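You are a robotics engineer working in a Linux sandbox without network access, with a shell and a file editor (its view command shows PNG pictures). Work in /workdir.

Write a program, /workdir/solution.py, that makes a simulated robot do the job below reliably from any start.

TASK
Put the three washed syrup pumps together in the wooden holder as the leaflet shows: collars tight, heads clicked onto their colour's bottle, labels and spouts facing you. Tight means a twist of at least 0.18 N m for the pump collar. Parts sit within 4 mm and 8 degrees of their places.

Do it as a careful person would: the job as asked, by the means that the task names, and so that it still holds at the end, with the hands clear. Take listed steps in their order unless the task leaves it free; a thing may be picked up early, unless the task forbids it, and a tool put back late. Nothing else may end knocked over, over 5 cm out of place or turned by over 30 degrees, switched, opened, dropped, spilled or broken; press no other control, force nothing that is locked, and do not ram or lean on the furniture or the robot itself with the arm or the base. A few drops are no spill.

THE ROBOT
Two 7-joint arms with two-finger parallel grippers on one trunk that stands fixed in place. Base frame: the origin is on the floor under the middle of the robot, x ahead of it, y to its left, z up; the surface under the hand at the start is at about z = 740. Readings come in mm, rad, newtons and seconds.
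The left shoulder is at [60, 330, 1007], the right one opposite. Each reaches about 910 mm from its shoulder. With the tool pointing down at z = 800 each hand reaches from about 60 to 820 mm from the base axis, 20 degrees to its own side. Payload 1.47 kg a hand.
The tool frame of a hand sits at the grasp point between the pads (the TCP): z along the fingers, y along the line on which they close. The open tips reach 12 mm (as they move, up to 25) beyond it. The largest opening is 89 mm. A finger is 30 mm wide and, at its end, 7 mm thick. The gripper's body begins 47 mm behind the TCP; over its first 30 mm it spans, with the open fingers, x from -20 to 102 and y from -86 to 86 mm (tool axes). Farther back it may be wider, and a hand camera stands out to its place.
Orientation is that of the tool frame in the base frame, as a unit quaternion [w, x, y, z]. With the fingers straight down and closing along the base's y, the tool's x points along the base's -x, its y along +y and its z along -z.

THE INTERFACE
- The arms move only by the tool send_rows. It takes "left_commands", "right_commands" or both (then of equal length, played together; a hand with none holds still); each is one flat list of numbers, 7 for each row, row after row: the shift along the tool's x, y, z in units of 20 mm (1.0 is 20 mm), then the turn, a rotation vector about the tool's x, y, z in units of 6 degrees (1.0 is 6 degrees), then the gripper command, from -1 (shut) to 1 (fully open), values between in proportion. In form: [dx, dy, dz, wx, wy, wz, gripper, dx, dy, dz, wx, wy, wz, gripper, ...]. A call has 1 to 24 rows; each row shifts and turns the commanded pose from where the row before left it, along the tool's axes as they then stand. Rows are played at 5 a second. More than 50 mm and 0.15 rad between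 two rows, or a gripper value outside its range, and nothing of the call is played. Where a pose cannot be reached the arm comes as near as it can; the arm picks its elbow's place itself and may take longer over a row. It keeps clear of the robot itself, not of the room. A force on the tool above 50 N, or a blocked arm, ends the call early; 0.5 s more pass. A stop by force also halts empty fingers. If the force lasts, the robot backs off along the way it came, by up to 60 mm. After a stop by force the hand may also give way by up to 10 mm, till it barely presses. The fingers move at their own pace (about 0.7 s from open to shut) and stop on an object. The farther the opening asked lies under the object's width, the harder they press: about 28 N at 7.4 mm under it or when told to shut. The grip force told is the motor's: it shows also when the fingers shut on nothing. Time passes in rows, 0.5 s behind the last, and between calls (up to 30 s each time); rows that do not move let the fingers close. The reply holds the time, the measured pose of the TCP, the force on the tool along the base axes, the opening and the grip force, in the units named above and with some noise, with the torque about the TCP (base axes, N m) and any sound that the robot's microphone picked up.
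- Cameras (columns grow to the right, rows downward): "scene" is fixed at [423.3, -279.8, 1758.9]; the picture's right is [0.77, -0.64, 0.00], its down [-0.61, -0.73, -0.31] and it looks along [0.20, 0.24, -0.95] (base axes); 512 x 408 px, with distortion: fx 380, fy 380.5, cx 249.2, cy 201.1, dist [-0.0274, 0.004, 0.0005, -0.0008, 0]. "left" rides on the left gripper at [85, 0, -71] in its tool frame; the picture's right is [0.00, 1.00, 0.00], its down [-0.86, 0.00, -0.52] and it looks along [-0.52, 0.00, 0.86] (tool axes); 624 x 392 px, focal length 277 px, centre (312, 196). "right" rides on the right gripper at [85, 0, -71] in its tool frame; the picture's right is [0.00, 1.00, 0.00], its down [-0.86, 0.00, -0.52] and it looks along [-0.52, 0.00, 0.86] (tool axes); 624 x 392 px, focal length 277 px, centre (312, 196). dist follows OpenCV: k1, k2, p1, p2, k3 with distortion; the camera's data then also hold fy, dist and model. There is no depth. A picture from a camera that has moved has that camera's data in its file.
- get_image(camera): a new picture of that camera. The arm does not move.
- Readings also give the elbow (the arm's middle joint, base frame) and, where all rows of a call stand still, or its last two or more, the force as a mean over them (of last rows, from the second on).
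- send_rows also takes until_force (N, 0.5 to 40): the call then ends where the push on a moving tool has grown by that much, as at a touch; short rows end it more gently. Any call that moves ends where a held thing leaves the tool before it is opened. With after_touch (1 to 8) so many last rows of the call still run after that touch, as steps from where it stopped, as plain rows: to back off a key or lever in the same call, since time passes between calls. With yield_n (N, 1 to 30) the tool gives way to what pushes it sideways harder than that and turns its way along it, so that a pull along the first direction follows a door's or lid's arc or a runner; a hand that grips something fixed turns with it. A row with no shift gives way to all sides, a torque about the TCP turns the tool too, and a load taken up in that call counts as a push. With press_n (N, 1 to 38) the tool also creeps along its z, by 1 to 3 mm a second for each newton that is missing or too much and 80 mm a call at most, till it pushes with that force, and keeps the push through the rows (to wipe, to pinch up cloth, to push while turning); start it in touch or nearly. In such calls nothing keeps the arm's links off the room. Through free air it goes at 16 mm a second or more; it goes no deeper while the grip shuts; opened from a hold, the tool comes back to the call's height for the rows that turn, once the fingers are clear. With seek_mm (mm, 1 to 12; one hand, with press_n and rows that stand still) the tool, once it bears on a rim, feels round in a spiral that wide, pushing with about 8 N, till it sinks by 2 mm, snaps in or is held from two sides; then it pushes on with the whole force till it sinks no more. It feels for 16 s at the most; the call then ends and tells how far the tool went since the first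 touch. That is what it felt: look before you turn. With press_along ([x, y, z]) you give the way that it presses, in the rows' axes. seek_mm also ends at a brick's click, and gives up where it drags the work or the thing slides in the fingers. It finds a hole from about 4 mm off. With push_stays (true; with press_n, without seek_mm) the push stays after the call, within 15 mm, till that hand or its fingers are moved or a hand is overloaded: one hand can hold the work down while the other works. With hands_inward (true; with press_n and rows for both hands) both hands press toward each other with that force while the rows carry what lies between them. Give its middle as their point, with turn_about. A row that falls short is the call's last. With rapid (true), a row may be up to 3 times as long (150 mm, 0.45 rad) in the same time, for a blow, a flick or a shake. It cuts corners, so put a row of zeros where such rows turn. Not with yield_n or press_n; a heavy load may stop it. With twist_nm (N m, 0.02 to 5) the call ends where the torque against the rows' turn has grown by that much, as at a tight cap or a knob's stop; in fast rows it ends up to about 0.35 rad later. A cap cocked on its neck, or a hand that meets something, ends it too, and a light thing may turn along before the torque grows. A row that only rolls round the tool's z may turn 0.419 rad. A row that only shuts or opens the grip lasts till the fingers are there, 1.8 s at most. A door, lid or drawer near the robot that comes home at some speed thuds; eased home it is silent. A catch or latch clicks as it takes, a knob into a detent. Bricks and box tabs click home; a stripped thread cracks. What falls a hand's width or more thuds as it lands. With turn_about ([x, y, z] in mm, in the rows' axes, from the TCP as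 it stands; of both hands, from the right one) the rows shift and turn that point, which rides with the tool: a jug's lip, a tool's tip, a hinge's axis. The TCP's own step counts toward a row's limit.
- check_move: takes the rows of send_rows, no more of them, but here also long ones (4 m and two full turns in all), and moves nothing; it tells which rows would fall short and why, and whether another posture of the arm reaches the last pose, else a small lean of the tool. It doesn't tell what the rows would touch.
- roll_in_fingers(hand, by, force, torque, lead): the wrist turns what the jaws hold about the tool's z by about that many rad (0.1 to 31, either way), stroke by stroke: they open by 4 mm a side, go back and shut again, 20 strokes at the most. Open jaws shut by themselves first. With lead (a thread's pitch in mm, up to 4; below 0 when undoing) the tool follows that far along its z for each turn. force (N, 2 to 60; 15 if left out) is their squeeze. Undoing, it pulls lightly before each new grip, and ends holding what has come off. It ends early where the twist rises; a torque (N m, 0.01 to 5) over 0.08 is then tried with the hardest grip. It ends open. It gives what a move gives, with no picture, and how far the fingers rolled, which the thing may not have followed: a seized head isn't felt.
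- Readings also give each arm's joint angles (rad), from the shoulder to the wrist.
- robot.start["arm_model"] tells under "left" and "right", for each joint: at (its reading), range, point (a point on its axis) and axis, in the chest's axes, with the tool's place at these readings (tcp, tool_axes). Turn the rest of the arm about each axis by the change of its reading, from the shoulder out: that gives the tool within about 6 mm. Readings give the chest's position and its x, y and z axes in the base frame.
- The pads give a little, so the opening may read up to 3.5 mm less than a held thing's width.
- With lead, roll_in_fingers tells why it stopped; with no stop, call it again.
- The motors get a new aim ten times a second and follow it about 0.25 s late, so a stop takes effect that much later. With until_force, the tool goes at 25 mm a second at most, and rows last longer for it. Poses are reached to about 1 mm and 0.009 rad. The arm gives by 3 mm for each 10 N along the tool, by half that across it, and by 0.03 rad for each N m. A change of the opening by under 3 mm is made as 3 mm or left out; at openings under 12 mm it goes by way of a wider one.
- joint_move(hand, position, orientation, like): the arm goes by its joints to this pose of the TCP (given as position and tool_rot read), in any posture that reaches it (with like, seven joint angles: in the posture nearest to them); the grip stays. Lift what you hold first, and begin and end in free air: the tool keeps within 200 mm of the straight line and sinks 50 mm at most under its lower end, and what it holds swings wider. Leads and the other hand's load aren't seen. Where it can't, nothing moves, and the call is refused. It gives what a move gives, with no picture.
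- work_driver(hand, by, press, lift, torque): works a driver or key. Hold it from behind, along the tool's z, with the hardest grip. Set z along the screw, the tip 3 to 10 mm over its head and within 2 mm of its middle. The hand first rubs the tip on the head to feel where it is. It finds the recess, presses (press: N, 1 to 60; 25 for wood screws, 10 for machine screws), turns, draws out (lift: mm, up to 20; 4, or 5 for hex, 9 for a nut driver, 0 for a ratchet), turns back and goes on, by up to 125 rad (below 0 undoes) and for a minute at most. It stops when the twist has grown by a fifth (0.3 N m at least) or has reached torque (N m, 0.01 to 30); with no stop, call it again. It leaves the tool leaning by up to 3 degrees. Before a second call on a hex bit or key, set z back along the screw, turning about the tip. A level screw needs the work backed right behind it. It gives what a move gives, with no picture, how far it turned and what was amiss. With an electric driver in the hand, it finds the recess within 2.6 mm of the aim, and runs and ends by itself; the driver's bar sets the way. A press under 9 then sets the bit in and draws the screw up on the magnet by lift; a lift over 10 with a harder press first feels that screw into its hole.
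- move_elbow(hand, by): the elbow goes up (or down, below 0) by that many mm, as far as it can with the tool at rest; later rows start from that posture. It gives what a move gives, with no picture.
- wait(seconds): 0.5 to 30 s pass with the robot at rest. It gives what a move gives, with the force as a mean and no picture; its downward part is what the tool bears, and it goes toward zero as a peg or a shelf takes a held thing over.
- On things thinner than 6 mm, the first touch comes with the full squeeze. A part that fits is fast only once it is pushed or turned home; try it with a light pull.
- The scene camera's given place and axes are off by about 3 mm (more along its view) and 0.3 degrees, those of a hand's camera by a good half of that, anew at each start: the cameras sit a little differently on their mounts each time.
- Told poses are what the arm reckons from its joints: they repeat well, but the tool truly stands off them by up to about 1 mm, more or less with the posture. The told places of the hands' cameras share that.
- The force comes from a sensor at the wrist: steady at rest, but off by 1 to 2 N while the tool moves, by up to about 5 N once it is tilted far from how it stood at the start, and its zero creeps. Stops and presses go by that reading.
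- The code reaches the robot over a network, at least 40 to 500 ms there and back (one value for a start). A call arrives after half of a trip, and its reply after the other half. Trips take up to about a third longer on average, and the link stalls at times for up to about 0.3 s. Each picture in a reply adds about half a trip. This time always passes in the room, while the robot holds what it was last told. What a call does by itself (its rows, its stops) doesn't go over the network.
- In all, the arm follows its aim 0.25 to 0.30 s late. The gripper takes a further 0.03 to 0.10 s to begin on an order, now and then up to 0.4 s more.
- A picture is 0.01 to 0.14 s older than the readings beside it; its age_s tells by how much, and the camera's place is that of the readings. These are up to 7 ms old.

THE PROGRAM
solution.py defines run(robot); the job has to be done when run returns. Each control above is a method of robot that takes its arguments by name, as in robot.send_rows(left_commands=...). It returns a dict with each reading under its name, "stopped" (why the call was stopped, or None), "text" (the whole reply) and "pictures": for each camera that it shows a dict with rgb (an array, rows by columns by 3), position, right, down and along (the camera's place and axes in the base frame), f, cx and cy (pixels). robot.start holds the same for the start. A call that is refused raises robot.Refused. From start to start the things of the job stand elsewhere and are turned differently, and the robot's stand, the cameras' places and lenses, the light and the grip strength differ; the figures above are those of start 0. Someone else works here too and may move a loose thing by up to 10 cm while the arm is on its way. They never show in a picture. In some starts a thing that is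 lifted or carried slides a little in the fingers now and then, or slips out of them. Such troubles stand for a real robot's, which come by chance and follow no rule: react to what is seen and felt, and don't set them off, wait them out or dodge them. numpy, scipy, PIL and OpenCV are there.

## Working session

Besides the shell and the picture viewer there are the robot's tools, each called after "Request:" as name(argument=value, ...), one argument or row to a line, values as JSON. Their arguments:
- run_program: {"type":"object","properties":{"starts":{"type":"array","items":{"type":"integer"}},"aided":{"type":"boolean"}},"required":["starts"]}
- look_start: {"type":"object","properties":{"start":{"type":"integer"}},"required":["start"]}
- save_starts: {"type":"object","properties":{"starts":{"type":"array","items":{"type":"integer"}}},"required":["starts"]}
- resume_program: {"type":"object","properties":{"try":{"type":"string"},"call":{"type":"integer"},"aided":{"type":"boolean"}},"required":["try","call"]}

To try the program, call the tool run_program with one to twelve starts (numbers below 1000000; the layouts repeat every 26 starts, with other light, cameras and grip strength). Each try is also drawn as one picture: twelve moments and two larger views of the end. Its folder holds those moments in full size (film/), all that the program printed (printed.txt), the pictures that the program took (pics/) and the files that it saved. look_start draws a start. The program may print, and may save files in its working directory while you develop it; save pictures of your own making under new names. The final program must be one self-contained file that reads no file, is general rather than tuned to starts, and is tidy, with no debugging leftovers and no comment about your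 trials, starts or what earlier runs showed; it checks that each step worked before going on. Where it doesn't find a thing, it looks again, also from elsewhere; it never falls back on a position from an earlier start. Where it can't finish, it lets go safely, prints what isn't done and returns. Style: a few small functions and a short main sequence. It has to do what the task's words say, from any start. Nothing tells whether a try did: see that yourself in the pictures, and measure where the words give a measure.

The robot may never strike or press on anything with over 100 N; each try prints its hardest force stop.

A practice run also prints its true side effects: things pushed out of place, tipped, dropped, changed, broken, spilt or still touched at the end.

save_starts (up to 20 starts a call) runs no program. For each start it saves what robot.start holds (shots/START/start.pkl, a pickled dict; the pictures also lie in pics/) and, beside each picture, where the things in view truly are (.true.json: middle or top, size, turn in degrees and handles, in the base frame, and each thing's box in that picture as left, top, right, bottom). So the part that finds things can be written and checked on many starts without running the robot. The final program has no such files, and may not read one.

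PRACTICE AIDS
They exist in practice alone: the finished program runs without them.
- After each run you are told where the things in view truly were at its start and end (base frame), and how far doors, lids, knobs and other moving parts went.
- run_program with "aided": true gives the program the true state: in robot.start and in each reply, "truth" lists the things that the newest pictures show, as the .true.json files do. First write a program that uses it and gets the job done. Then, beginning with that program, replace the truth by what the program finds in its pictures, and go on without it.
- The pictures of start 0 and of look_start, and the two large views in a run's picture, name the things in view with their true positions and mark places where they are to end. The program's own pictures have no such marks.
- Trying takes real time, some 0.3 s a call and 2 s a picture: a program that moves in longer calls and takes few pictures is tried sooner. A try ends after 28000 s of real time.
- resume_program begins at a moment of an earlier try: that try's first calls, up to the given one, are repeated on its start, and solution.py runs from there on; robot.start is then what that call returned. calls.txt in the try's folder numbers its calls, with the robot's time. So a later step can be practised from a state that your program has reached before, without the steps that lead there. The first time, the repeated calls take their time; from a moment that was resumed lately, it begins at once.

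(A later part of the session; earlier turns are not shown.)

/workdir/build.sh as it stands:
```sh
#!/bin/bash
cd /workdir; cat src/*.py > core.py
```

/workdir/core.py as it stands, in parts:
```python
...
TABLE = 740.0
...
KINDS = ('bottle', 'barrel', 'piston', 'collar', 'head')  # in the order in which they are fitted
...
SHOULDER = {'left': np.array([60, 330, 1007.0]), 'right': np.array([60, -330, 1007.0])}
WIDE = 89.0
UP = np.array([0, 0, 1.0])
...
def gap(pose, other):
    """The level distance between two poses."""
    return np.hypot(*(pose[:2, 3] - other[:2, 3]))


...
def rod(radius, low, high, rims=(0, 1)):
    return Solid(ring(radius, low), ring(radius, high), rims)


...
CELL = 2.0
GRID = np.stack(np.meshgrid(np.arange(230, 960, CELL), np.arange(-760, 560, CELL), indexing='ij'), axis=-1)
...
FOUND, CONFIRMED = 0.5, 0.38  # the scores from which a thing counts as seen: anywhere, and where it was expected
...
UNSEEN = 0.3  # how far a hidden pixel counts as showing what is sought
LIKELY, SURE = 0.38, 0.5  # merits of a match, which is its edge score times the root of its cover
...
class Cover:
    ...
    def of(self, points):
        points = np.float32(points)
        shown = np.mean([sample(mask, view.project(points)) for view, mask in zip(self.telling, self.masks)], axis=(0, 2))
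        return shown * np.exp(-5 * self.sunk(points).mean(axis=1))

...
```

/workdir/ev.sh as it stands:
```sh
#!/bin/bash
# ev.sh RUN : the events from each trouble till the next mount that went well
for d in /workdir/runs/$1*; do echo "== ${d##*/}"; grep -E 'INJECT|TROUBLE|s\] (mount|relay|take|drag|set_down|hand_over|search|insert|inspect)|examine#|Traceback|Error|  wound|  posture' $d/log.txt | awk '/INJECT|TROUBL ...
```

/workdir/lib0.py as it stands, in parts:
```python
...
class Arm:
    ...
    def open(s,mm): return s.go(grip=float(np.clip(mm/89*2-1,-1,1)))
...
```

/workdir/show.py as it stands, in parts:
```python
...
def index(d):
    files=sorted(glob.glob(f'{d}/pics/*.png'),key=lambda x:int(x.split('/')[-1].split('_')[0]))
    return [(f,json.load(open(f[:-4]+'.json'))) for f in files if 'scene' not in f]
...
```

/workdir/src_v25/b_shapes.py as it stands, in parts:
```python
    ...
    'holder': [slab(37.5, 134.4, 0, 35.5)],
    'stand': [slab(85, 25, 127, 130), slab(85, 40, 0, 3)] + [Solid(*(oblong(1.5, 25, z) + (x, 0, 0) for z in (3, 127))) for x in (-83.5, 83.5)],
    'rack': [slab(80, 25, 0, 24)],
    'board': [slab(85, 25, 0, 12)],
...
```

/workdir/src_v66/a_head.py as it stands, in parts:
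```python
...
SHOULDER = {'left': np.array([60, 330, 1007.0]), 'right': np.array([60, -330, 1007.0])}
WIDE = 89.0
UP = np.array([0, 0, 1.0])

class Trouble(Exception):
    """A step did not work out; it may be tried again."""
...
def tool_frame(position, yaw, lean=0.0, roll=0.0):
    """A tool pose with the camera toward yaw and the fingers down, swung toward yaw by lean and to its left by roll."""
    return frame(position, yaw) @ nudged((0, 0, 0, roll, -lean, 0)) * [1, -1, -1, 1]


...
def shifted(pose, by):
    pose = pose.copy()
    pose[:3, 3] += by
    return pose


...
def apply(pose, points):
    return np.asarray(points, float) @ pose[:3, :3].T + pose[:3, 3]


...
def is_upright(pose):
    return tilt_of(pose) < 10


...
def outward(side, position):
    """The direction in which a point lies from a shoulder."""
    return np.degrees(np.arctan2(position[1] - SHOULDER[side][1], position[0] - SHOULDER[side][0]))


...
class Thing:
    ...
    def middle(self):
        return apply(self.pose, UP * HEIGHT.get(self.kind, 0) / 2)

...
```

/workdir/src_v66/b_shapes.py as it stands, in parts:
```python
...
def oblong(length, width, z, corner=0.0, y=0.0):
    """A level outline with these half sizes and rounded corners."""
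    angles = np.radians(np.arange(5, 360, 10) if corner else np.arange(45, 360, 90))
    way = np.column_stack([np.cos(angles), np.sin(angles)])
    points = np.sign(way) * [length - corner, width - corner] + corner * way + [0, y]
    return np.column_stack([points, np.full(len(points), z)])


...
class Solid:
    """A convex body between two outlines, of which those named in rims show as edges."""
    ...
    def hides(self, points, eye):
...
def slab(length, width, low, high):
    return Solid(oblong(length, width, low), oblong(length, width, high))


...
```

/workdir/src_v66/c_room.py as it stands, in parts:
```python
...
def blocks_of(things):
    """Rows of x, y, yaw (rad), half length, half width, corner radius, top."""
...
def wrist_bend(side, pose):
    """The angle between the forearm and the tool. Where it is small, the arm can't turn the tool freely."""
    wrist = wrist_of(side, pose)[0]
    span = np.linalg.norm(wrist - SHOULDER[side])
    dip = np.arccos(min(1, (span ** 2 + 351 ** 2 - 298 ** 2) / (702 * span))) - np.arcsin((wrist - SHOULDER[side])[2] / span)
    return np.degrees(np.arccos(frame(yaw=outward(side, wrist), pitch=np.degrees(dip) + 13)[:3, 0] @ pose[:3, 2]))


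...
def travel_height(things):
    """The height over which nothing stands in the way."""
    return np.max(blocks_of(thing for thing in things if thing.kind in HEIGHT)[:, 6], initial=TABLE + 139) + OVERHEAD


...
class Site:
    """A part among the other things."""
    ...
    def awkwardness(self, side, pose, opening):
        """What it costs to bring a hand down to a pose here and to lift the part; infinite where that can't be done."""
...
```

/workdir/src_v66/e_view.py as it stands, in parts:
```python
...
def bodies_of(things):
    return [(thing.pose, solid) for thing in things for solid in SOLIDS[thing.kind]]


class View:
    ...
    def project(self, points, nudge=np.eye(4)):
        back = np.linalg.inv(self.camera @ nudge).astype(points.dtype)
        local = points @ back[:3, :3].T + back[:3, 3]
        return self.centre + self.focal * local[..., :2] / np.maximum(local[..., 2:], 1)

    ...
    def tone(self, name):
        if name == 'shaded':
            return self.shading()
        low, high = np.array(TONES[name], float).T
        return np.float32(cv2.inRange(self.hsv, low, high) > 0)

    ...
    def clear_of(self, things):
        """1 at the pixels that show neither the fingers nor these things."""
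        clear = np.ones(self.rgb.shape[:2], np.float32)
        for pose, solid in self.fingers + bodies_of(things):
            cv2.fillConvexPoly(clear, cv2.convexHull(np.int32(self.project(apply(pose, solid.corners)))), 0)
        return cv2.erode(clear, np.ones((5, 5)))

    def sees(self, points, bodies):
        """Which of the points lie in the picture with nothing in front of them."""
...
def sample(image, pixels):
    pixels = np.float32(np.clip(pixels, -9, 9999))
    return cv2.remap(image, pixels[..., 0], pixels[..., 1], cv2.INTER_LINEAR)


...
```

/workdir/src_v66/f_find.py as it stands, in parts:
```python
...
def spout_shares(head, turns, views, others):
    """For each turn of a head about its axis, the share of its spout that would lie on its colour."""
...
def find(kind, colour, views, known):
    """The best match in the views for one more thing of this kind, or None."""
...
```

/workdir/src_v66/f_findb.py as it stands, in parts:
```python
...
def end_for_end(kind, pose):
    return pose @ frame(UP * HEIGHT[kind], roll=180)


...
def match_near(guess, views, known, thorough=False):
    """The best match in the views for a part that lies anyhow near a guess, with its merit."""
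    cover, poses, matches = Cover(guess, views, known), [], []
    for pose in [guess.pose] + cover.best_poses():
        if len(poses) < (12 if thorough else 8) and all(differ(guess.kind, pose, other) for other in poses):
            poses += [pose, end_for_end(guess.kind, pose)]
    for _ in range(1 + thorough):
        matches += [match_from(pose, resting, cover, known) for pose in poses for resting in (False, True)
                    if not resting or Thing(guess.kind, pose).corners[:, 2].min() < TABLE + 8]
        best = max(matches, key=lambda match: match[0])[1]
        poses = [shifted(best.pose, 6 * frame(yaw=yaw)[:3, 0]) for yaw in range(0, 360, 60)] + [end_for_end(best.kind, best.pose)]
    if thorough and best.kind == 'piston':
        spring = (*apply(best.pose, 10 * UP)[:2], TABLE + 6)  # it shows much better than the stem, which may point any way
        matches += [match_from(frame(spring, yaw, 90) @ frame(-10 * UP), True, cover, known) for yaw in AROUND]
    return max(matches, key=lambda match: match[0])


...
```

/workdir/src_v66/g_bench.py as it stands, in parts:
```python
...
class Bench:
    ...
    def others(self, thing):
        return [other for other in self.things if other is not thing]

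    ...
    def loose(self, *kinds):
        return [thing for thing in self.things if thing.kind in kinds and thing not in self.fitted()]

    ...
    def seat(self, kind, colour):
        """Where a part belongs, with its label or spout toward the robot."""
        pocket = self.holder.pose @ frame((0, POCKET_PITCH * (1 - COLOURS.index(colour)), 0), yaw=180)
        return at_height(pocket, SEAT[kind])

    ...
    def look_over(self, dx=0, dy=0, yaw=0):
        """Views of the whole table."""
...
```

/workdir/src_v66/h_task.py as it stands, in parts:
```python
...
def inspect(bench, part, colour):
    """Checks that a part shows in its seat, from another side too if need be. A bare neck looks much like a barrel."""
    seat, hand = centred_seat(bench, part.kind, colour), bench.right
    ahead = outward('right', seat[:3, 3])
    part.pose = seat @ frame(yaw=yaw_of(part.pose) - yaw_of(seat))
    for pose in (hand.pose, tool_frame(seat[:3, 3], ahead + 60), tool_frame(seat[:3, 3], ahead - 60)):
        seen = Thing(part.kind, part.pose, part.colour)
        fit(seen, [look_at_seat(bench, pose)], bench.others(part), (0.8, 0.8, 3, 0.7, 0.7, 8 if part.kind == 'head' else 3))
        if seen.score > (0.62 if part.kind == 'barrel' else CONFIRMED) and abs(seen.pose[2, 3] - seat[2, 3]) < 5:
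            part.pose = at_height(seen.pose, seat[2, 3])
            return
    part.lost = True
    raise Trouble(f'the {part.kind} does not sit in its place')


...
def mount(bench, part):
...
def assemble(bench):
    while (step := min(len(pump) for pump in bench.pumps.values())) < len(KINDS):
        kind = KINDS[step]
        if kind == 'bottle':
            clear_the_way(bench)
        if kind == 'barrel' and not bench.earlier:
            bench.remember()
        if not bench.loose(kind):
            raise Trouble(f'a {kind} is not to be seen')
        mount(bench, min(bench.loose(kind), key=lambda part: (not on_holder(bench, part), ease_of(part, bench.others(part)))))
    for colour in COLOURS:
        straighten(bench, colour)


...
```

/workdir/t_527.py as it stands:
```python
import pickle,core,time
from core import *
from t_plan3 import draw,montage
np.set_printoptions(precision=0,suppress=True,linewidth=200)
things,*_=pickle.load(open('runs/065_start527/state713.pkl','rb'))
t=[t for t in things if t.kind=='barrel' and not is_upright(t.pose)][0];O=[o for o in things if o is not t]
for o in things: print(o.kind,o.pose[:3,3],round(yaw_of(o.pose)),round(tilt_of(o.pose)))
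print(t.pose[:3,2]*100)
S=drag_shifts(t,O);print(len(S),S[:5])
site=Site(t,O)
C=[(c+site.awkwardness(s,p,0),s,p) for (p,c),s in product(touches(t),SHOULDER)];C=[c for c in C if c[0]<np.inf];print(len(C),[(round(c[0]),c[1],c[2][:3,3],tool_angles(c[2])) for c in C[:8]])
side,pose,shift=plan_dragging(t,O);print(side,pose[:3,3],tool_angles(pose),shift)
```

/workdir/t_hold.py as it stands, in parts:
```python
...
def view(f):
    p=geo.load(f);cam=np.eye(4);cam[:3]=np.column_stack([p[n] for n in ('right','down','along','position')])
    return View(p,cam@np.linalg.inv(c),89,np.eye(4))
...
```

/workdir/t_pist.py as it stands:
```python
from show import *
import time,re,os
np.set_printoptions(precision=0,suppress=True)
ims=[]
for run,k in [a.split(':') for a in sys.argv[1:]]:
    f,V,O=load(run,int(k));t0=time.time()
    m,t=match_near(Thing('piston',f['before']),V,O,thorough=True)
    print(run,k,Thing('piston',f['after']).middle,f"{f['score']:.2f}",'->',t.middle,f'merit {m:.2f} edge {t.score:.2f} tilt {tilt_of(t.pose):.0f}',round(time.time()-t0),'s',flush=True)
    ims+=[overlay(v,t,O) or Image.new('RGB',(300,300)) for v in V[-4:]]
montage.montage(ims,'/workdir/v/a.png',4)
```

```bash
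cd /workdir && grep -n -B14 -A2 'TROUBLE' runs/066_start533/log.txt | cut -c1-190; grep -c wound runs/066*/log.txt; grep -B8 'TROUBLE.*slipped' runs/066_start536/log.txt | cut -c1-170
```

```text
210-[306 490s]   open 55.5 -> 56.1 [ 550.7 -110.9  893.3] F [ 0.5 -0.3 -0.2]
211-[306 490s] tighten yellow
212-[311 559s]    ! None fingers rolled: 18.5 | strokes: 7
213-[312 580s]    ! the twist at the wrist rose to the torque asked for fingers rolled: 0.471 | strokes: 2
214-[312 580s] inspect collar:None@[ 550.4 -111.6  864.1] yellow
215-[314 582s]   fit#64 inspect collar 0.88 top [ 550.7 -110.7  883.3] d [0.9 0.9 1.8] r [0.1 1.2 0.4] tilt 1.2 yaw -0
216-[314 582s] mount collar:None@[422.4 105.3 740.3]
217-[314 582s] take collar:None@[422.4 105.3 740.3] grip(right,w35.5,o55.5,c0)
218-[316 586s]   fit#65 take collar 0.79 top [422.9 105.6 767.3] d [0.5 0.3 0. ] r [0. 0. 0.] tilt 0.0 yaw -1
219-[317 593s]   feel [422.9 105.6 801.4] err [ 0.4  0.1 -0.8] F [0.2 0.1 0.2] op 56.1 [59.  0.  0.]
220-[318 593s]   fit#66 take collar 0.85 top [422.  105.7 767.1] d [-0.9  0.1 -0.2] r [0. 0. 0.] tilt 0.0 yaw -1
221-[318 593s]   fit#67 take collar 0.85 top [422.  105.6 767.1] d [ 0.  -0.1 -0. ] r [0. 0. 0.] tilt 0.0 yaw -1
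222-[320 596s]   feel [422.  105.6 768.4] err [0.7 0.4 0.3] F [ 0.1 -0.1 -0.1] op 56.1 [59.  0. -0.]
223-[321 598s]   open 0 -> 0.0 [422.7 106.  768.7] F [ 0.2 -0.1 -0.2]
224:[321 598s] TROUBLE the fingers missed the collar
225-[322 599s]   open 55.5 -> 55.6 [422.7 106.  768.7] F [ 0.2 -0.1 -0.2]
226-[322 599s] survey
runs/066_start531/log.txt:9
runs/066_start532/log.txt:4
runs/066_start533/log.txt:7
runs/066_start534/log.txt:19
runs/066_start535/log.txt:8
runs/066_start536/log.txt:4
[381 965s]   fit#78 take head 0.92 top [670.5  34.8 764.7] d [0.1 0.7 0.4] r [-0.5 -0.7 -0.3] tilt 0.8 yaw 135
[382 973s]   feel [669.4  35.3 802.4] err [ 0.9 -0.1 -1.2] F [-0.6  0.3 -0.4] op 46.0 [-45.  11.   1.]
[383 973s]   fit#79 take head 0.87 top [670.   35.1 763.8] d [-0.5  0.3 -0.8] r [-0.3 -1.7  0.2] tilt 2.5 yaw 135
[383 973s]   fit#80 take head 0.90 top [670.1  34.9 764.2] d [ 0.1 -0.2  0.4] r [-0.  -0.4 -0. ] tilt 2.9 yaw 135
[386 978s]   feel [669.   35.7 770.6] err [-0.5  0.1  0.1] F [-0.2 -0.3 -0.3] op 46.0 [-45.  12.   2.]
[387 980s]   open 0 -> 27.9 [668.4  35.8 770.7] F [-0.3  0.  -0.2]
[388 981s] set_down left [405.  -75.6 740. ]
[389 985s]    ! stopped in row 13 (left hand): the held thing left the tool; 
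[389 985s] TROUBLE the head slipped out of the fingers
```

```bash
cd /workdir && grep -l Traceback runs/*/log.txt | tail; awk 'length>130' core.py | wc -l; awk 'length>120' core.py | wc -l; python -m pyflakes core.py 2>&1 | head; grep -h -i warn runs/06*/printed.txt | sort | uniq -c | head
```

```text
runs/045_start13/log.txt
runs/046_start17/log.txt
runs/049_start14/log.txt
runs/050_start14/log.txt
runs/051_start14/log.txt
runs/052_start18/log.txt
runs/053_start18/log.txt
runs/054_start23/log.txt
runs/055_start414/log.txt
runs/056_start414/log.txt
8
50
python3.13: No module named pyflakes
```

```bash
cd /workdir && for f in runs/05[0-6]*/log.txt; do grep -A30 Traceback $f | grep -E '^[A-Za-z.]*(Error|Trouble|Short)' | head -1; done; cat > t_unused.py <<'E'
import ast,re,collections
s=open('core.py').read();T=ast.parse(s);names=collections.Counter(re.findall(r'[A-Za-z_]\w*',s))
print([n for n in {x.name for x in ast.walk(T) if isinstance(x,(ast.FunctionDef,ast.ClassDef))}|{t.id for x in T.body if isinstance(x,ast.Assign) for t in ast.walk(x.targets[0]) if isinstance(t,ast.Name)} if names[n]<2])
print(sorted([(x.end_lineno-x.lineno+1,x.name) for x in ast.walk(T) if isinstance(x,ast.FunctionDef)])[::-1][:8])
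E
python t_unused.py; awk 'length>130 {print FILENAME": "FNR": "$0}' src/*.py; echo '["barrel","piston","head"]' > inject.json
```

```text
SystemError: stop
SystemError: stop
SystemError: stop
SystemError: stop
['HOLDER_TOP', 'run']
[(29, 'fit'), (23, 'insert'), (21, 'take'), (21, 'drag_shifts'), (20, 'mount'), (19, 'relay'), (19, 'hand_over'), (17, 'find')]
src/c_room.py: 137: ELSEWHERE = {'bottle': [(72, 49), (90, 49)], 'barrel': [(45, 6.6), (75, 6.6), (147, 27)], 'piston': [(22, 11), (60, 10), (80, 10)],
src/c_room.py: 347:     """Poses in which shut fingers bear on a part, and a cost: with their lowest corner, or with their tips across a round part."""
src/f_findb.py: 6: LIKENESS = {'bottle': ('brown', ()), 'barrel': ('white', ('stand', 'rack', 'board')), 'piston': ('shaded', ('barrel', 'collar', 'stand')),
src/f_findb.py: 49:         self.blocks, self.bores = np.float32(blocks_of(solid)), [apply(t.pose, (x, 0, 0))[:2] for t in solid for x in BORES[t.kind]]
src/g_bench.py: 48:             if is_upright(part.pose) and gap(part.pose, seat) < 6 and part.pose[2, 3] < seat[2, 3] + 14 and part.colour in (None, colour):
src/g_bench.py: 145:         hints = [match_near(guess, seen, self.things) for guess in filter(None, guesses) if (seen := nearest_views(views, guess.middle, 5))]
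src/g_bench.py: 148:             if len(examined) < 4 and all(np.linalg.norm(hint.middle - other.middle) > 25 and merit < SURE for merit, other in examined):
src/h_task.py: 7:     'bottle': (35.5, 22, 4), 'barrel': (130, 48, 21), 'piston': (139, 124, 112), 'collar': (149, 127, 123.5), 'head': (173, 170.5, 166)}.items()}
```

```bash
cd /workdir && sed -i '/^HOLDER_TOP/d' src/a_head.py; awk 'length>120 {print substr(FILENAME,5,8)":"FNR":"$0}' src/*.py
```

```text
b_shapes:69:    'barrel': [rod(3.3, 0, 76, (0,)), Solid(ring(5, 82), ring(10.2, 92), ()), rod(10.2, 92, 116.4, ()), rod(13.7, 116.4, 125.2)],
b_shapes:70:    'piston': [rod(5.5, 0, 19, ()), rod(6.5, 19, 27.6), rod(4.8, 27.6, 61.6, ()), Solid(ring(4.8, 61.6), ring(3.4, 64), (1,))],
b_shapes:75:    'stand': [slab(85, 25, 127, 130)] + [Solid(*(oblong(1.5, 25, z) + (x, 0, 0) for z in (3, 127))) for x in (-83.5, 83.5)],
c_room.p:16:    'leaflet': [(121.5, 0, 128.5, 233, 0, 100)] + [(172 + 12 * k, 0, 150 - 12 * k, 216, 0, 140 + 40 * k) for k in range(8)],
c_room.p:99:    dip = np.arccos(min(1, (span ** 2 + 351 ** 2 - 298 ** 2) / (702 * span))) - np.arcsin((wrist - SHOULDER[side])[2] / span)
c_room.p:137:ELSEWHERE = {'bottle': [(72, 49), (90, 49)], 'barrel': [(45, 6.6), (75, 6.6), (147, 27)], 'piston': [(22, 11), (60, 10), (80, 10)],
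c_room.p:216:        bend = min(wrist_bend(side, shifted(pose, UP * self.rise * share)) for share in (0, 0.5, 1)) if lean > 15 else 90
c_room.p:267:    spots = np.array([(x, y, TABLE + 1) for x in range(330, 740, 25) for y in holder.pose[1, 3] + np.arange(-400, 425, 25)])
c_room.p:340:            shifts.append((max(0, cramped, far, 330 - middle[0]) + 0.03 * np.linalg.norm(shift) + rolling + 500 * blocked, shift))
c_room.p:347:    """Poses in which shut fingers bear on a part, and a cost: with their lowest corner, or with their tips across a round part."""
c_room.p:350:    tops = [apply(part.pose, top) for top in tops if not any(solid.hides(top[None], top + 200 * up)[0] for solid in solids)]
d_hand.p:49:        rows = [[*s[:3, 3] / 20, *Rotation.from_matrix(s[:3, :3]).as_rotvec(degrees=True) / 6, 2 * self.asked / WIDE - 1]
d_hand.p:103:        """Goes by a level shift while it bears on a thing, and tells how far it got before it dropped off or was held up."""
d_hand.p:155:        """Takes the usual posture at a pose, or else nearby. A wrist that has turned over gets there with the tool swung out."""
d_hand.p:175:        points = apply(pose, [*product((-15, 15), (-50, 50), (25,)), *product((-90, 90), (-90, 90), (-250,)), (112, 0, -60)])
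e_view.p:7:    'red': ((-12, 8), (0.25, 1), (0.3, 9)), 'brown': ((8, 25), (0.22, 1), (0.12, 1.3)), 'wood': ((25, 38), (0.28, 1), (0.25, 9)),
f_find.p:8:SIGNS = {'holder': ('wood', 35, 180), 'rack': ('white', 24, 180), 'board': ('white', 12, 180), 'bottle': ('brown', 97, 90),
f_find.p:27:    points = np.vstack([np.dstack([GRID, np.full(GRID.shape[:2], TABLE + height)]) for height in heights]).astype(np.float32)
f_find.p:41:        cv2.fillConvexPoly(inside, cv2.convexHull(np.int32(16 * (half + apply(pose, points)[:, 1::-1] / CELL))), value, shift=4)
f_find.p:68:    masks = [(view.tone(tone or colour), view.clear_of(thing for thing in known if thing.kind in hiding)) for view in views]
f_find.p:106:    return view.sees(points, bodies_of(others)).all() and sample(view.tone('table'), view.project(points[None])).mean() > 0.9
f_findb.:6:LIKENESS = {'bottle': ('brown', ()), 'barrel': ('white', ('stand', 'rack', 'board')), 'piston': ('shaded', ('barrel', 'collar', 'stand')),
f_findb.:15:    sign, clear = view.tone(tone or colour), view.clear_of(thing for thing in known if thing.kind in (kind, 'leaflet', *alike))
f_findb.:17:        sign = np.maximum(np.where(np.isnan(view.changes), sign * clear, view.changes), UNSEEN * (1 - view.clear_of(known)))
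f_findb.:42:        self.masks = [0.7 * cv2.GaussianBlur(mask, (0, 0), 1) + 0.3 * cv2.GaussianBlur(mask, (0, 0), 8) for mask in masks]
f_findb.:49:        self.blocks, self.bores = np.float32(blocks_of(solid)), [apply(t.pose, (x, 0, 0))[:2] for t in solid for x in BORES[t.kind]]
f_findb.:60:        shown = np.mean([sample(mask, view.project(points)) for view, mask in zip(self.telling, self.masks)], axis=(0, 2))
f_findb.:70:            middle, points = middles + self.dice.normal(0, 9 * scale, (count, 3)), (self.body - half) @ turn.transpose(0, 2, 1)
f_findb.:117:    return thing.score * cover.of(apply(thing.pose, cover.body)[None])[0] ** 0.5 + (-0.12 if unreal else 0.03 * resting), thing
f_findb.:130:        poses = [shifted(best.pose, 6 * frame(yaw=yaw)[:3, 0]) for yaw in range(0, 360, 60)] + [end_for_end(best.kind, best.pose)]
f_findb.:132:        spring = (*apply(best.pose, 10 * UP)[:2], TABLE + 6)  # it shows much better than the stem, which may point any way
f_findb.:139:    side, site, poses = min(SHOULDER, key=lambda side: np.linalg.norm(SHOULDER[side] - part.middle)), Site(part, others), []
f_findb.:144:            pose = shifted(pose, part.middle - apply(pose, np.array([85, 0, -71]) + distance * np.array([-0.52, 0, 0.86])))
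f_findb.:146:                choices.append((2 * site.awkwardness(side, pose, WIDE) + distance / 5 + lean / 3 + abs(turn) / 10, pose))
g_bench.:10:INVENTORY = [(kind, None, 3 if kind in HEIGHT else 1) for kind in ('barrel', 'bottle', 'rack', 'board', 'piston', 'collar')]
g_bench.:43:        return {colour: self.seat(kind, colour) for colour, pump in self.pumps.items() if len(pump) == KINDS.index(kind)}
g_bench.:48:            if is_upright(part.pose) and gap(part.pose, seat) < 6 and part.pose[2, 3] < seat[2, 3] + 14 and part.colour in (None, colour):
g_bench.:69:        """The same, but an upright part goes no higher than it has to. Loose bottles, which get moved, have a wide berth."""
g_bench.:82:        stops = [start] + [shifted(pose, (via - pose[:3, 3]) * [1, 1, 0]) for pose in (start, end) if not direct] + [end]
g_bench.:115:        if not (holder := find('holder', None, views, []) or find('holder', None, self.look_over(*next(self.shifts)), [])):
g_bench.:145:        hints = [match_near(guess, seen, self.things) for guess in filter(None, guesses) if (seen := nearest_views(views, guess.middle, 5))]
g_bench.:148:            if len(examined) < 4 and all(np.linalg.norm(hint.middle - other.middle) > 25 and merit < SURE for merit, other in examined):
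g_bench.:200:        if seen.score < CONFIRMED or (thing.kind == 'head' and spout_shares(seen, [0], views, self.others(thing))[0] < 0.3):
h_task.p:7:    'bottle': (35.5, 22, 4), 'barrel': (130, 48, 21), 'piston': (139, 124, 112), 'collar': (149, 127, 123.5), 'head': (173, 170.5, 166)}.items()}
h_task.p:9:FEEL_ROUND = [(0, 0), (0, 0), (1.2, 0), (-1.2, 0), (0, 1.2), (0, -1.2), (1.6, 1.6), (-1.6, -1.6), (1.6, -1.6), (-1.6, 1.6)]
h_task.p:29:    seat, wide = bench.seat(kind, colour), [part for part in bench.pumps[colour][:KINDS.index(kind)] if part.kind != 'piston']
h_task.p:94:        fit(seen, [look_at_seat(bench, pose)], bench.others(part), (0.8, 0.8, 3, 0.7, 0.7, 8 if part.kind == 'head' else 3))
h_task.p:105:    return max(np.linalg.norm(apply(off, middle) - middle) / 4, np.degrees(Rotation.from_matrix(off[:3, :3]).magnitude()) / 8)
h_task.p:139:        poses = [tool_frame((*bottle.pose[:2, 3], travel_height(bench.things) + 25), yaw + turn) for turn in (0, -20, 20)]
h_task.p:246:        mount(bench, min(bench.loose(kind), key=lambda part: (not on_holder(bench, part), ease_of(part, bench.others(part)))))
```

```bash
cd /workdir && cat > wrap.py <<'E'
import glob
F={p:open(p).read() for p in glob.glob('src/*.py')}
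def R(a,b):
    hit=[p for p in F if a in F[p]]
    assert len(hit)==1 and F[hit[0]].count(a)==1,(a,hit)
    F[hit[0]]=F[hit[0]].replace(a,b)
R("rod(10.2, 92, 116.4, ()), rod(13.7","rod(10.2, 92, 116.4, ()),\n               rod(13.7")
R("rod(4.8, 27.6, 61.6, ()), Solid","rod(4.8, 27.6, 61.6, ()),\n               Solid")
R("[slab(85, 25, 127, 130)] + [Solid(*(oblong(1.5, 25, z) + (x, 0, 0) for z in (3, 127))) for x in (-83.5, 83.5)],","[slab(85, 25, 127, 130),\n              *(Solid(*(oblong(1.5, 25, z) + (x, 0, 0) for z in (3, 127))) for x in (-83.5, 83.5))],")
R("[(121.5, 0, 128.5, 233, 0, 100)] + [(172 + 12 * k, 0, 150 - 12 * k, 216, 0, 140 + 40 * k) for k in range(8)],","[(121.5, 0, 128.5, 233, 0, 100),\n                *((172 + 12 * k, 0, 150 - 12 * k, 216, 0, 140 + 40 * k) for k in range(8))],")
R("""    dip = np.arccos(min(1, (span ** 2 + 351 ** 2 - 298 ** 2) / (702 * span))) - np.arcsin((wrist - SHOULDER[side])[2] / span)
""","""    dip = np.arccos(min(1, (span ** 2 + 351 ** 2 - 298 ** 2) / (702 * span)))
    dip -= np.arcsin((wrist - SHOULDER[side])[2] / span)
""")
R("(147, 27)], 'piston': [(22, 11), (60, 10), (80, 10)],\n             'collar'","(147, 27)],\n             'piston': [(22, 11), (60, 10), (80, 10)], 'collar'")
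R("""        bend = min(wrist_bend(side, shifted(pose, UP * self.rise * share)) for share in (0, 0.5, 1)) if lean > 15 else 90
""","""        way_up = (shifted(pose, UP * self.rise * share) for share in (0, 0.5, 1))
        bend = min(wrist_bend(side, raised) for raised in way_up) if lean > 15 else 90
""")
R("np.array([(x, y, TABLE + 1) for x in range(330, 740, 25) for y in holder.pose[1, 3] + np.arange(-400, 425, 25)])","np.array([*product(range(330, 740, 25), holder.pose[1, 3] + np.arange(-400, 425, 25), [TABLE + 1])])")
R("""            shifts.append((max(0, cramped, far, 330 - middle[0]) + 0.03 * np.linalg.norm(shift) + rolling + 500 * blocked, shift))
""","""            cost = max(0, cramped, far, 330 - middle[0]) + 0.03 * np.linalg.norm(shift) + rolling + 500 * blocked
            shifts.append((cost, shift))
""")
R("Poses in which shut fingers bear on a part, and a cost: with their lowest corner, or with their tips across a round part.","Poses in which shut fingers bear on a part, with their lowest corner or across a round part; and a cost.")
R("for top in tops if not any(solid.hides(","for top in tops\n            if not any(solid.hides(")
R("""        rows = [[*s[:3, 3] / 20, *Rotation.from_matrix(s[:3, :3]).as_rotvec(degrees=True) / 6, 2 * self.asked / WIDE - 1]
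                for s in steps]""","""        jaws = 2 * self.asked / WIDE - 1
        rows = [[*s[:3, 3] / 20, *Rotation.from_matrix(s[:3, :3]).as_rotvec(degrees=True) / 6, jaws] for s in steps]""")
R("Goes by a level shift while it bears on a thing, and tells how far it got before it dropped off or was held up.","Goes by a level shift while it bears on a thing, and tells how far, till it dropped off or was held up.")
R("Takes the usual posture at a pose, or else nearby. A wrist that has turned over gets there with the tool swung out.","Takes the usual posture at a pose, or else nearby; with the tool swung out if the wrist has turned over.")
R("""        points = apply(pose, [*product((-15, 15), (-50, 50), (25,)), *product((-90, 90), (-90, 90), (-250,)), (112, 0, -60)])
""","""        tips, wrist = product((-15, 15), (-50, 50), (25,)), product((-90, 90), (-90, 90), (-250,))
        points = apply(pose, [*tips, *wrist, (112, 0, -60)])
""")
R("""(0.12, 1.3)), 'wood': ((25, 38), (0.28, 1), (0.25, 9)),
    'yellow': ((38, 58), (0.3, 1), (0.35, 9)), 'green': ((100, 165), (0.17, 1), (0.25, 9)),
""","""(0.12, 1.3)),
    'wood': ((25, 38), (0.28, 1), (0.25, 9)), 'yellow': ((38, 58), (0.3, 1), (0.35, 9)),
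    'green': ((100, 165), (0.17, 1), (0.25, 9)),
""")
R("""('white', 12, 180), 'bottle': ('brown', 97, 90),
         'barrel': ('white', 139, 1), 'collar': ('black', 20, 1), 'head'""","""('white', 12, 180),
         'bottle': ('brown', 97, 90), 'barrel': ('white', 139, 1), 'collar': ('black', 20, 1), 'head'""")
R("np.vstack([np.dstack([GRID, np.full(GRID.shape[:2], TABLE + height)]) for height in heights]).astype(np.float32)","np.float32(np.vstack([np.dstack([GRID, np.full(GRID.shape[:2], TABLE + z)]) for z in heights]))")
R("""        cv2.fillConvexPoly(inside, cv2.convexHull(np.int32(16 * (half + apply(pose, points)[:, 1::-1] / CELL))), value, shift=4)
""","""        outline = cv2.convexHull(np.int32(16 * (half + apply(pose, points)[:, 1::-1] / CELL)))
        cv2.fillConvexPoly(inside, outline, value, shift=4)
""")
R("view.clear_of(thing for thing in known if thing.kind in hiding))","view.clear_of(t for t in known if t.kind in hiding))")
R("""    return view.sees(points, bodies_of(others)).all() and sample(view.tone('table'), view.project(points[None])).mean() > 0.9
""","""    bare = sample(view.tone('table'), view.project(points[None])).mean() > 0.9
    return bare and view.sees(points, bodies_of(others)).all()
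""")
R("'board')), 'piston': ('shaded', ('barrel', 'collar', 'stand')),\n            'collar'","'board')),\n            'piston': ('shaded', ('barrel', 'collar', 'stand')), 'collar'")
R("view.clear_of(thing for thing in known if thing.kind in (kind, 'leaflet', *alike))","view.clear_of(t for t in known if t.kind in (kind, 'leaflet', *alike))")
R("""        sign = np.maximum(np.where(np.isnan(view.changes), sign * clear, view.changes), UNSEEN * (1 - view.clear_of(known)))
""","""        sign = np.where(np.isnan(view.changes), sign * clear, view.changes)
        sign = np.maximum(sign, UNSEEN * (1 - view.clear_of(known)))
""")
R("[0.7 * cv2.GaussianBlur(mask, (0, 0), 1) + 0.3 * cv2.GaussianBlur(mask, (0, 0), 8) for mask in masks]","[0.7 * cv2.GaussianBlur(m, (0, 0), 1) + 0.3 * cv2.GaussianBlur(m, (0, 0), 8) for m in masks]")
R("        self.blocks, self.bores = np.float32(blocks_of(solid)), [apply","        self.blocks = np.float32(blocks_of(solid))\n        self.bores = [apply")
R("""        shown = np.mean([sample(mask, view.project(points)) for view, mask in zip(self.telling, self.masks)], axis=(0, 2))
        return shown * np.exp""","""        shown = [sample(mask, view.project(points)) for view, mask in zip(self.telling, self.masks)]
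        return np.mean(shown, axis=(0, 2)) * np.exp""")
R("            middle, points = middles + self.dice.normal(0, 9 * scale, (count, 3)), (self.body","            middle = middles + self.dice.normal(0, 9 * scale, (count, 3))\n            points = (self.body")
R("""    return thing.score * cover.of(apply(thing.pose, cover.body)[None])[0] ** 0.5 + (-0.12 if unreal else 0.03 * resting), thing
""","""    merit = thing.score * cover.of(apply(thing.pose, cover.body)[None])[0] ** 0.5
    return merit + (-0.12 if unreal else 0.03 * resting), thing
""")
R("for yaw in range(0, 360, 60)] + [end_for_end(best.kind, best.pose)]","for yaw in range(0, 360, 60)]\n        poses.append(end_for_end(best.kind, best.pose))")
R("""    if thorough and best.kind == 'piston':
        spring = (*apply(best.pose, 10 * UP)[:2], TABLE + 6)  # it shows much better than the stem, which may point any way
""","""    if thorough and best.kind == 'piston':  # its spring shows much better than its stem, which may point any way
        spring = (*apply(best.pose, 10 * UP)[:2], TABLE + 6)
""")
R("    side, site, poses = min(SHOULDER, key=lambda side: np.linalg.norm(SHOULDER[side] - part.middle)), Site(part, others), []","    side = min(SHOULDER, key=lambda side: np.linalg.norm(SHOULDER[side] - part.middle))\n    site, poses = Site(part, others), []")
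R("""            pose = shifted(pose, part.middle - apply(pose, np.array([85, 0, -71]) + distance * np.array([-0.52, 0, 0.86])))
""","""            pose = shifted(pose, part.middle - apply(pose, CAMERA_PLACE + distance * CAMERA_AXIS))
""")
R("""                choices.append((2 * site.awkwardness(side, pose, WIDE) + distance / 5 + lean / 3 + abs(turn) / 10, pose))
""","""                cost = 2 * site.awkwardness(side, pose, WIDE) + distance / 5 + lean / 3 + abs(turn) / 10
                choices.append((cost, pose))
""")
R("WIDE = 89.0\n","CAMERA_PLACE, CAMERA_AXIS = np.array([85, 0, -71]), np.array([-0.52, 0, 0.86])  # in the tool frame\nWIDE = 89.0\n")
R("else 1) for kind in ('barrel', 'bottle'","else 1)\n             for kind in ('barrel', 'bottle'")
R("""        return {colour: self.seat(kind, colour) for colour, pump in self.pumps.items() if len(pump) == KINDS.index(kind)}""","""        step = KINDS.index(kind)
        return {colour: self.seat(kind, colour) for colour, pump in self.pumps.items() if len(pump) == step}""")
R("""            if is_upright(part.pose) and gap(part.pose, seat) < 6 and part.pose[2, 3] < seat[2, 3] + 14 and part.colour in (None, colour):
""","""            seated = is_upright(part.pose) and gap(part.pose, seat) < 6 and part.pose[2, 3] < seat[2, 3] + 14
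            if seated and part.colour in (None, colour):
""")
R("The same, but an upright part goes no higher than it has to. Loose bottles, which get moved, have a wide berth.","The same, but an upright part goes no higher than it has to. Loose bottles may get moved, so they count wide.".replace(" so they count wide"," and count wide"))
R("""        stops = [start] + [shifted(pose, (via - pose[:3, 3]) * [1, 1, 0]) for pose in (start, end) if not direct] + [end]
""","""        detour = [shifted(pose, (via - pose[:3, 3]) * [1, 1, 0]) for pose in (start, end) if not direct]
        stops = [start, *detour, end]
""")
R("""        if not (holder := find('holder', None, views, []) or find('holder', None, self.look_over(*next(self.shifts)), [])):
""","""        holder = find('holder', None, views, []) or find('holder', None, self.look_over(*next(self.shifts)), [])
        if not holder:
""")
R("for guess in filter(None, guesses) if (seen","for guess in filter(None, guesses)\n                 if (seen")
R("""            if len(examined) < 4 and all(np.linalg.norm(hint.middle - other.middle) > 25 and merit < SURE for merit, other in examined):
""","""            new = all(np.linalg.norm(hint.middle - other.middle) > 25 for _, other in examined)
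            if new and len(examined) < 4 and all(merit < SURE for merit, _ in examined):
""")
R("""        if seen.score < CONFIRMED or (thing.kind == 'head' and spout_shares(seen, [0], views, self.others(thing))[0] < 0.3):
""","""        turned = thing.kind == 'head' and spout_shares(seen, [0], views, self.others(thing))[0] < 0.3
        if seen.score < CONFIRMED or turned:
""")
R("(139, 124, 112), 'collar'","(139, 124, 112),\n    'collar'")
R("(0, -1.2), (1.6, 1.6)","(0, -1.2),\n              (1.6, 1.6)")
R("    seat, wide = bench.seat(kind, colour), [part","    seat = bench.seat(kind, colour)\n    wide = [part")
R("""    ahead = outward('right', seat[:3, 3])
    part.pose = seat @""","""    ahead, spread = outward('right', seat[:3, 3]), (0.8, 0.8, 3, 0.7, 0.7, 8 if part.kind == 'head' else 3)
    part.pose = seat @""")
R("bench.others(part), (0.8, 0.8, 3, 0.7, 0.7, 8 if part.kind == 'head' else 3))","bench.others(part), spread)")
R("""    return max(np.linalg.norm(apply(off, middle) - middle) / 4, np.degrees(Rotation.from_matrix(off[:3, :3]).magnitude()) / 8)
""","""    angle = np.degrees(Rotation.from_matrix(off[:3, :3]).magnitude())
    return max(np.linalg.norm(apply(off, middle) - middle) / 4, angle / 8)
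""")
R("""        poses = [tool_frame((*bottle.pose[:2, 3], travel_height(bench.things) + 25), yaw + turn) for turn in (0, -20, 20)]
""","""        over = (*bottle.pose[:2, 3], travel_height(bench.things) + 25)
        poses = [tool_frame(over, yaw + turn) for turn in (0, -20, 20)]
""")
R("""        if not bench.loose(kind):
            raise Trouble(f'a {kind} is not to be seen')
        mount(bench, min(bench.loose(kind), key=lambda part""","""        if not (parts := bench.loose(kind)):
            raise Trouble(f'a {kind} is not to be seen')
        mount(bench, min(parts, key=lambda part""")
for p,s in F.items(): open(p,'w').write(s)
E
python wrap.py && ./build.sh && awk 'length>120 {print substr(FILENAME,5,8)":"FNR":"$0}' src/*.py; export OMP_NUM_THREADS=1 OPENBLAS_NUM_THREADS=1; python t_527.py | tail -1; python t_pist.py 065_start530:122; timeout 300 python t_low.py 70 | tail -5
```

```text
right [ 619. -202.  787.] [60. 45. 25.] [  9. -18.   0.]
065_start530 122 [756. -46. 746.] 0.44 -> [752. -50. 749.] merit 0.63 edge 0.71 tilt 90 26 s
```

Request:
run_program(
  starts=[537,538,539,540],
)

```text
start 537: the program ran to its end; ended at 2132 s after 908 calls; force stops 0; side effects: none; picture: runs/067_start537/film.png
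truly, at the start (base frame, mm): vanilla pump bottle middle [882.0, 92.0, 803.0], turned 170.0 degrees; pump barrel middle [754.0, -329.0, 816.0], turned -91.0 degrees; pump piston middle [548.0, -432.0, 776.0], turned -117.0 degrees; cherry pump bottle middle [769.0, 176.0, 803.0], turned 72.0 degrees; pump barrel middle [753.0, -379.0, 816.0], turned -91.0 degrees; pump piston middle [526.0, -477.0, 776.0], turned -117.0 degrees; mint pump bottle middle [751.0, -219.0, 803.0], turned -137.0 degrees; pump barrel middle [751.0, -429.0, 816.0], turned -91.0 degrees; pump piston middle [503.0, -522.0, 776.0], turned -117.0 degrees; pump collar middle [663.0, -345.0, 753.0], turned -19.0 degrees; yellow pump head middle [582.0, 46.0, 754.0], turned 73.0 degrees; pump collar middle [757.0, -56.0, 753.0], turned 97.0 degrees; red pump head middle [566.0, 138.0, 752.0], turned -6.0 degrees; pump collar middle [731.0, 292.0, 753.0], turned -112.0 degrees; green pump head middle [481.0, -29.0, 752.0], turned 172.0 degrees; peg board middle [602.0, 62.0, 756.0], turned -81.0 degrees
truly, at the end (base frame, mm): vanilla pump bottle middle [601.0, -109.0, 807.0], turned -90.0 degrees; cherry pump bottle middle [600.0, -200.0, 807.0], turned -89.0 degrees; mint pump bottle middle [600.0, -290.0, 807.0], turned -90.0 degrees; pump collar middle [601.0, -109.0, 868.0], turned -166.0 degrees; yellow pump head middle [581.0, -110.0, 913.0], turned -90.0 degrees; pump collar middle [600.0, -290.0, 868.0], turned 66.0 degrees; red pump head middle [582.0, -200.0, 914.0], turned -90.0 degrees; pump collar middle [600.0, -200.0, 868.0], turned -176.0 degrees; green pump head middle [582.0, -290.0, 915.0], turned -90.0 degrees; piston holder middle [526.0, -478.0, 752.0], turned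 -117.0 degrees
Setback: the barrel slipped out of the fingers.
Setback: the piston slipped out of the fingers.
Setback: the head slipped out of the fingers.

start 538: the program ran to its end; ended at 2122 s after 870 calls; force stops 0; side effects: none; picture: runs/067_start538/film.png
truly, at the start (base frame, mm): vanilla pump bottle middle [637.0, 272.0, 803.0], turned 123.0 degrees; pump barrel middle [651.0, -305.0, 816.0], turned -79.0 degrees; pump piston middle [552.0, -460.0, 776.0], turned -107.0 degrees; cherry pump bottle middle [727.0, 17.0, 803.0], turned -104.0 degrees; pump barrel middle [661.0, -354.0, 816.0], turned -79.0 degrees; pump piston middle [538.0, -507.0, 776.0], turned -107.0 degrees; mint pump bottle middle [857.0, 86.0, 803.0], turned -74.0 degrees; pump barrel middle [670.0, -404.0, 816.0], turned -79.0 degrees; pump piston middle [524.0, -555.0, 776.0], turned -107.0 degrees; pump collar middle [685.0, -176.0, 753.0], turned -10.0 degrees; yellow pump head middle [560.0, 207.0, 752.0], turned -1.0 degrees; pump collar middle [652.0, -65.0, 753.0], turned 131.0 degrees; red pump head middle [479.0, 159.0, 752.0], turned -13.0 degrees; pump collar middle [348.0, -135.0, 753.0], turned 151.0 degrees; green pump head middle [475.0, -87.0, 752.0], turned -61.0 degrees; peg board middle [530.0, 80.0, 756.0], turned -90.0 degrees
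truly, at the end (base frame, mm): vanilla pump bottle middle [550.0, -110.0, 807.0], turned -89.0 degrees; cherry pump bottle middle [551.0, -200.0, 807.0], turned -90.0 degrees; pump piston middle [550.0, -290.0, 881.0], turned -76.0 degrees; mint pump bottle middle [550.0, -290.0, 807.0], turned -89.0 degrees; pump piston middle [551.0, -201.0, 881.0], turned -25.0 degrees; pump collar middle [550.0, -290.0, 868.0], turned -56.0 degrees; pump collar middle [551.0, -200.0, 868.0], turned 101.0 degrees; red pump head middle [531.0, -200.0, 913.0], turned -90.0 degrees; green pump head middle [532.0, -290.0, 914.0], turned -90.0 degrees; piston holder middle [538.0, -507.0, 752.0], turned -107.0 degrees
Setback: the barrel slipped out of the fingers.
Setback: the piston slipped out of the fingers.
Setback: the head slipped out of the fingers.

start 539: the program ran to its end; ended at 2644 s after 1121 calls; force stops 0; side effects: none; picture: runs/067_start539/film.png
truly, at the start (base frame, mm): vanilla pump bottle middle [711.0, 218.0, 803.0], turned 150.0 degrees; pump barrel middle [670.0, -306.0, 816.0], turned -79.0 degrees; pump piston middle [416.0, -444.0, 776.0], turned -62.0 degrees; cherry pump bottle middle [618.0, -63.0, 803.0], turned -97.0 degrees; pump barrel middle [679.0, -355.0, 816.0], turned -79.0 degrees; pump piston middle [440.0, -488.0, 776.0], turned -62.0 degrees; mint pump bottle middle [338.0, -65.0, 803.0], turned -110.0 degrees; pump barrel middle [689.0, -404.0, 816.0], turned -79.0 degrees; pump piston middle [464.0, -532.0, 776.0], turned -62.0 degrees; pump collar middle [846.0, 188.0, 753.0], turned 110.0 degrees; yellow pump head middle [467.0, -176.0, 752.0], turned 94.0 degrees; pump collar middle [697.0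, -221.0, 753.0], turned 53.0 degrees; red pump head middle [690.0, -61.0, 752.0], turned 177.0 degrees; pump collar middle [709.0, 50.0, 753.0], turned 80.0 degrees; green pump head middle [588.0, 29.0, 764.0], turned 80.0 degrees; drying stand middle [679.0, -355.0, 805.0], turned -79.0 degrees
truly, at the end (base frame, mm): vanilla pump bottle middle [550.0, -110.0, 807.0], turned -89.0 degrees; cherry pump bottle middle [550.0, -200.0, 807.0], turned -90.0 degrees; mint pump bottle middle [550.0, -290.0, 807.0], turned -89.0 degrees; pump collar middle [550.0, -290.0, 868.0], turned 33.0 degrees; yellow pump head middle [532.0, -110.0, 914.0], turned -89.0 degrees; pump collar middle [550.0, -200.0, 868.0], turned 85.0 degrees; red pump head middle [533.0, -200.0, 914.0], turned -89.0 degrees; pump collar middle [550.0, -110.0, 868.0], turned 51.0 degrees; green pump head middle [532.0, -290.0, 914.0], turned -90.0 degrees; piston holder middle [440.0, -488.0, 752.0], turned -62.0 degrees
Setback: the barrel slipped out of the fingers.
Setback: the piston slipped out of the fingers.
Setback: the head slipped out of the fingers.
Setback: the head slipped out of the fingers.
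Setback: the head is not where it was put.
Setback: the head slipped out of the fingers.

start 540: the program ran to its end; ended at 1950 s after 886 calls; force stops 0; side effects: none; picture: runs/067_start540/film.png
truly, at the start (base frame, mm): vanilla pump bottle middle [331.0, 121.0, 803.0], turned 81.0 degrees; pump barrel middle [679.0, -139.0, 816.0], turned -92.0 degrees; pump piston middle [405.0, -284.0, 776.0], turned -60.0 degrees; cherry pump bottle middle [691.0, 96.0, 803.0], turned 89.0 degrees; pump barrel middle [677.0, -189.0, 816.0], turned -92.0 degrees; pump piston middle [429.0, -327.0, 776.0], turned -60.0 degrees; mint pump bottle middle [451.0, 173.0, 803.0], turned -70.0 degrees; pump barrel middle [676.0, -239.0, 816.0], turned -92.0 degrees; pump piston middle [454.0, -371.0, 776.0], turned -60.0 degrees; pump collar middle [769.0, 268.0, 753.0], turned -111.0 degrees; yellow pump head middle [720.0, -28.0, 752.0], turned 93.0 degrees; pump collar middle [451.0, 65.0, 753.0], turned 171.0 degrees; red pump head middle [549.0, 409.0, 752.0], turned -165.0 degrees; pump collar middle [622.0, 142.0, 753.0], turned -127.0 degrees; green pump head middle [781.0, 198.0, 752.0], turned 95.0 degrees; drying stand middle [677.0, -189.0, 805.0], turned -92.0 degrees
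truly, at the end (base frame, mm): vanilla pump bottle middle [550.0, 40.0, 807.0], turned -89.0 degrees; cherry pump bottle middle [550.0, -50.0, 807.0], turned -90.0 degrees; mint pump bottle middle [550.0, -140.0, 807.0], turned -90.0 degrees; pump collar middle [550.0, -140.0, 868.0], turned 179.0 degrees; yellow pump head middle [533.0, 41.0, 914.0], turned -90.0 degrees; pump collar middle [550.0, 40.0, 868.0], turned 161.0 degrees; red pump head middle [533.0, -50.0, 914.0], turned -89.0 degrees; pump collar middle [550.0, -50.0, 868.0], turned -176.0 degrees; green pump head middle [532.0, -141.0, 914.0], turned -88.0 degrees; piston holder middle [429.0, -327.0, 752.0], turned -60.0 degrees
Setback: the barrel slipped out of the fingers.
Setback: the piston slipped out of the fingers.
Setback: the head does not click.
```

```bash
cd /workdir; ./ev.sh 067_start540 120 60 | grep -v -E 'wound|posture' | tail -12; grep -n -A22 -E 'INJECT drop head' runs/067_start540/log.txt | head -5; grep -B42 'TROUBLE the head does not click' runs/067_start540/log.txt | cut -c1-150 | awk 'NR<14 || NR%3==0'; tail -8 runs/067_start538/log.txt | cut -c1-160
```

```text
387 search piston None
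399 examine#81 piston [548 -49 881] merit 0.46 edge 0.70 tilt 1
412 examine#82 piston [ 697 -174 770] merit 0.41 edge 0.47 tilt 172
428 examine#83 piston [ 453 -370 771] merit 0.26 edge 0.30 tilt 1
441 examine#84 piston [ 428 -327. 771] merit 0.24 edge 0.28 tilt 0
 ok
615 INJECT drop head [550. -50 925. ]
675 TROUBLE the head does not click
705 search head red
717 examine#134 head [260 -94 752] merit 0.77 edge 0.85 tilt 0
717 take head:red@[260 -94 740. ] grip(right,w26,o46,c1)
 ok
394:[615 1497s] INJECT drop head [550.  -50.5 925. ]
395-[619 1502s]    ! touch 
396-[619 1502s]   feel [549.7 -50.2 937.1] err [ 0.1  0.3 14.4] F [-0.2  0.5  0.6] op 27.0 [-0.  0.  0.]
397-[620 1503s]    ! touch 
398-[620 1503s]   feel [549.7 -50.2 934.1] err [ 0.2 -0.2 17.2] F [0.1 0.8 0.6] op 27.0 [-0.  0.  0.]
[619 1502s]   feel [549.7 -50.2 937.1] err [ 0.1  0.3 14.4] F [-0.2  0.5  0.6] op 27.0 [-0.  0.  0.]
[620 1503s]    ! touch 
[620 1503s]   feel [549.7 -50.2 934.1] err [ 0.2 -0.2 17.2] F [0.1 0.8 0.6] op 27.0 [-0.  0.  0.]
[623 1505s]   fit#128 see_held head 0.31 top [513.4 -49.7 962.2] d [-0.1  0.2  9.8] r [ 0.  -0.8 -1.4] tilt 1.0 yaw 179
[623 1505s]   fit#129 insert collar 0.71 top [549.8 -49.3 881.9] d [-0.3  1.3  0.4] r [ 0.2  0.4 -0. ] tilt 1.0 yaw -40
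[625 1507s]   feel [549.4 -48.9 953.1] err [-0.9 -0.2  0.2] F [ 0.3  0.2 -0.1] op 27.0 [-0.  0.  0.]
[629 1511s]    ! touch 
[629 1511s]   feel [549.4 -48.9 937.1] err [-0.   0.4 13.3] F [-0.4  0.5  0.9] op 27.0 [-0.  0.  0.]
[630 1512s]    ! touch 
[630 1512s]   feel [549.4 -48.9 934.1] err [-0.1  0.3 16.6] F [-0.4  0.3  1.7] op 27.0 [-0.  0.  0.]
[634 1516s]    ! touch 
[634 1516s]   feel [550.6 -48.9 937.1] err [-0.1  0.3 14. ] F [-0.2  0.3  0.6] op 27.0 [-0.  0.  0.]
[635 1518s]    ! touch 
[641 1524s]    ! touch 
[642 1525s]   feel [548.2 -48.9 934.1] err [ 0.8  0.3 12.9] F [0.2 0.4 0.1] op 26.2 [-0.  0.  0.]
[649 1533s]   feel [549.4 -47.7 934.1] err [-0.8 -0.  -0.3] F [-0.6  0.1  0. ] op 26.2 [-0.  0.  1.]
[652 1535s]   press [548.5 -47.6 928. ] F [-1.   0.3  0.8]
[655 1538s]   open 46 -> 46.0 [549.3 -47.7 926.7] F [0.4 0.3 0.1]
[662 1545s]   press [549.9 -49.1 965.7] F [0.3 0.3 0.2]
[665 1548s]   press [548.9 -48.5 959.2] F [0.1 0.3 0.2]
[668 1550s]   press [548.8 -48.9 953.9] F [0.2 0.3 0.1]
[671 1552s]   press [549.7 -48.6 947.2] F [0.3 0.1 0.1]
[674 1555s]   press [549.9 -49.4 941.2] F [0.2 0.3 0.1]
[855 2086s]   open 0 -> 28.1 [ 546.2 -199.3  930.3] F [ 0.2 -0.7 -1.1]
[857 2088s]   open 46 -> 46.4 [ 549.8 -199.5  930.3] F [ 0.3 -0.8 -0.9]
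[862 2100s]   fit#170 measure_head head 0.76 top [ 549.  -199.7  925.8] d [0.9 0.1 0.4] r [ 0.5  0.3 -0.7] tilt 0.6 yaw 179
[862 2100s]   fit#171 measure_head head 0.75 top [ 549.  -199.7  925.8] d [ 0. -0. -0.] r [ 0.2 -0.1 -0. ] tilt 0.7 yaw 179
[862 2100s] straighten green
[868 2115s]   fit#172 measure_head head 0.82 top [ 550.5 -290.3  925.3] d [-0.3  0.4  0.3] r [-1.3 -2.4 -0.6] tilt 2.3 yaw 179
[868 2115s]   fit#173 measure_head head 0.80 top [ 550.4 -290.3  925.2] d [ 0.1  0.  -0.1] r [-0.4 -0.3 -0. ] tilt 2.8 yaw 179
[870 2122s] END real 2236
```

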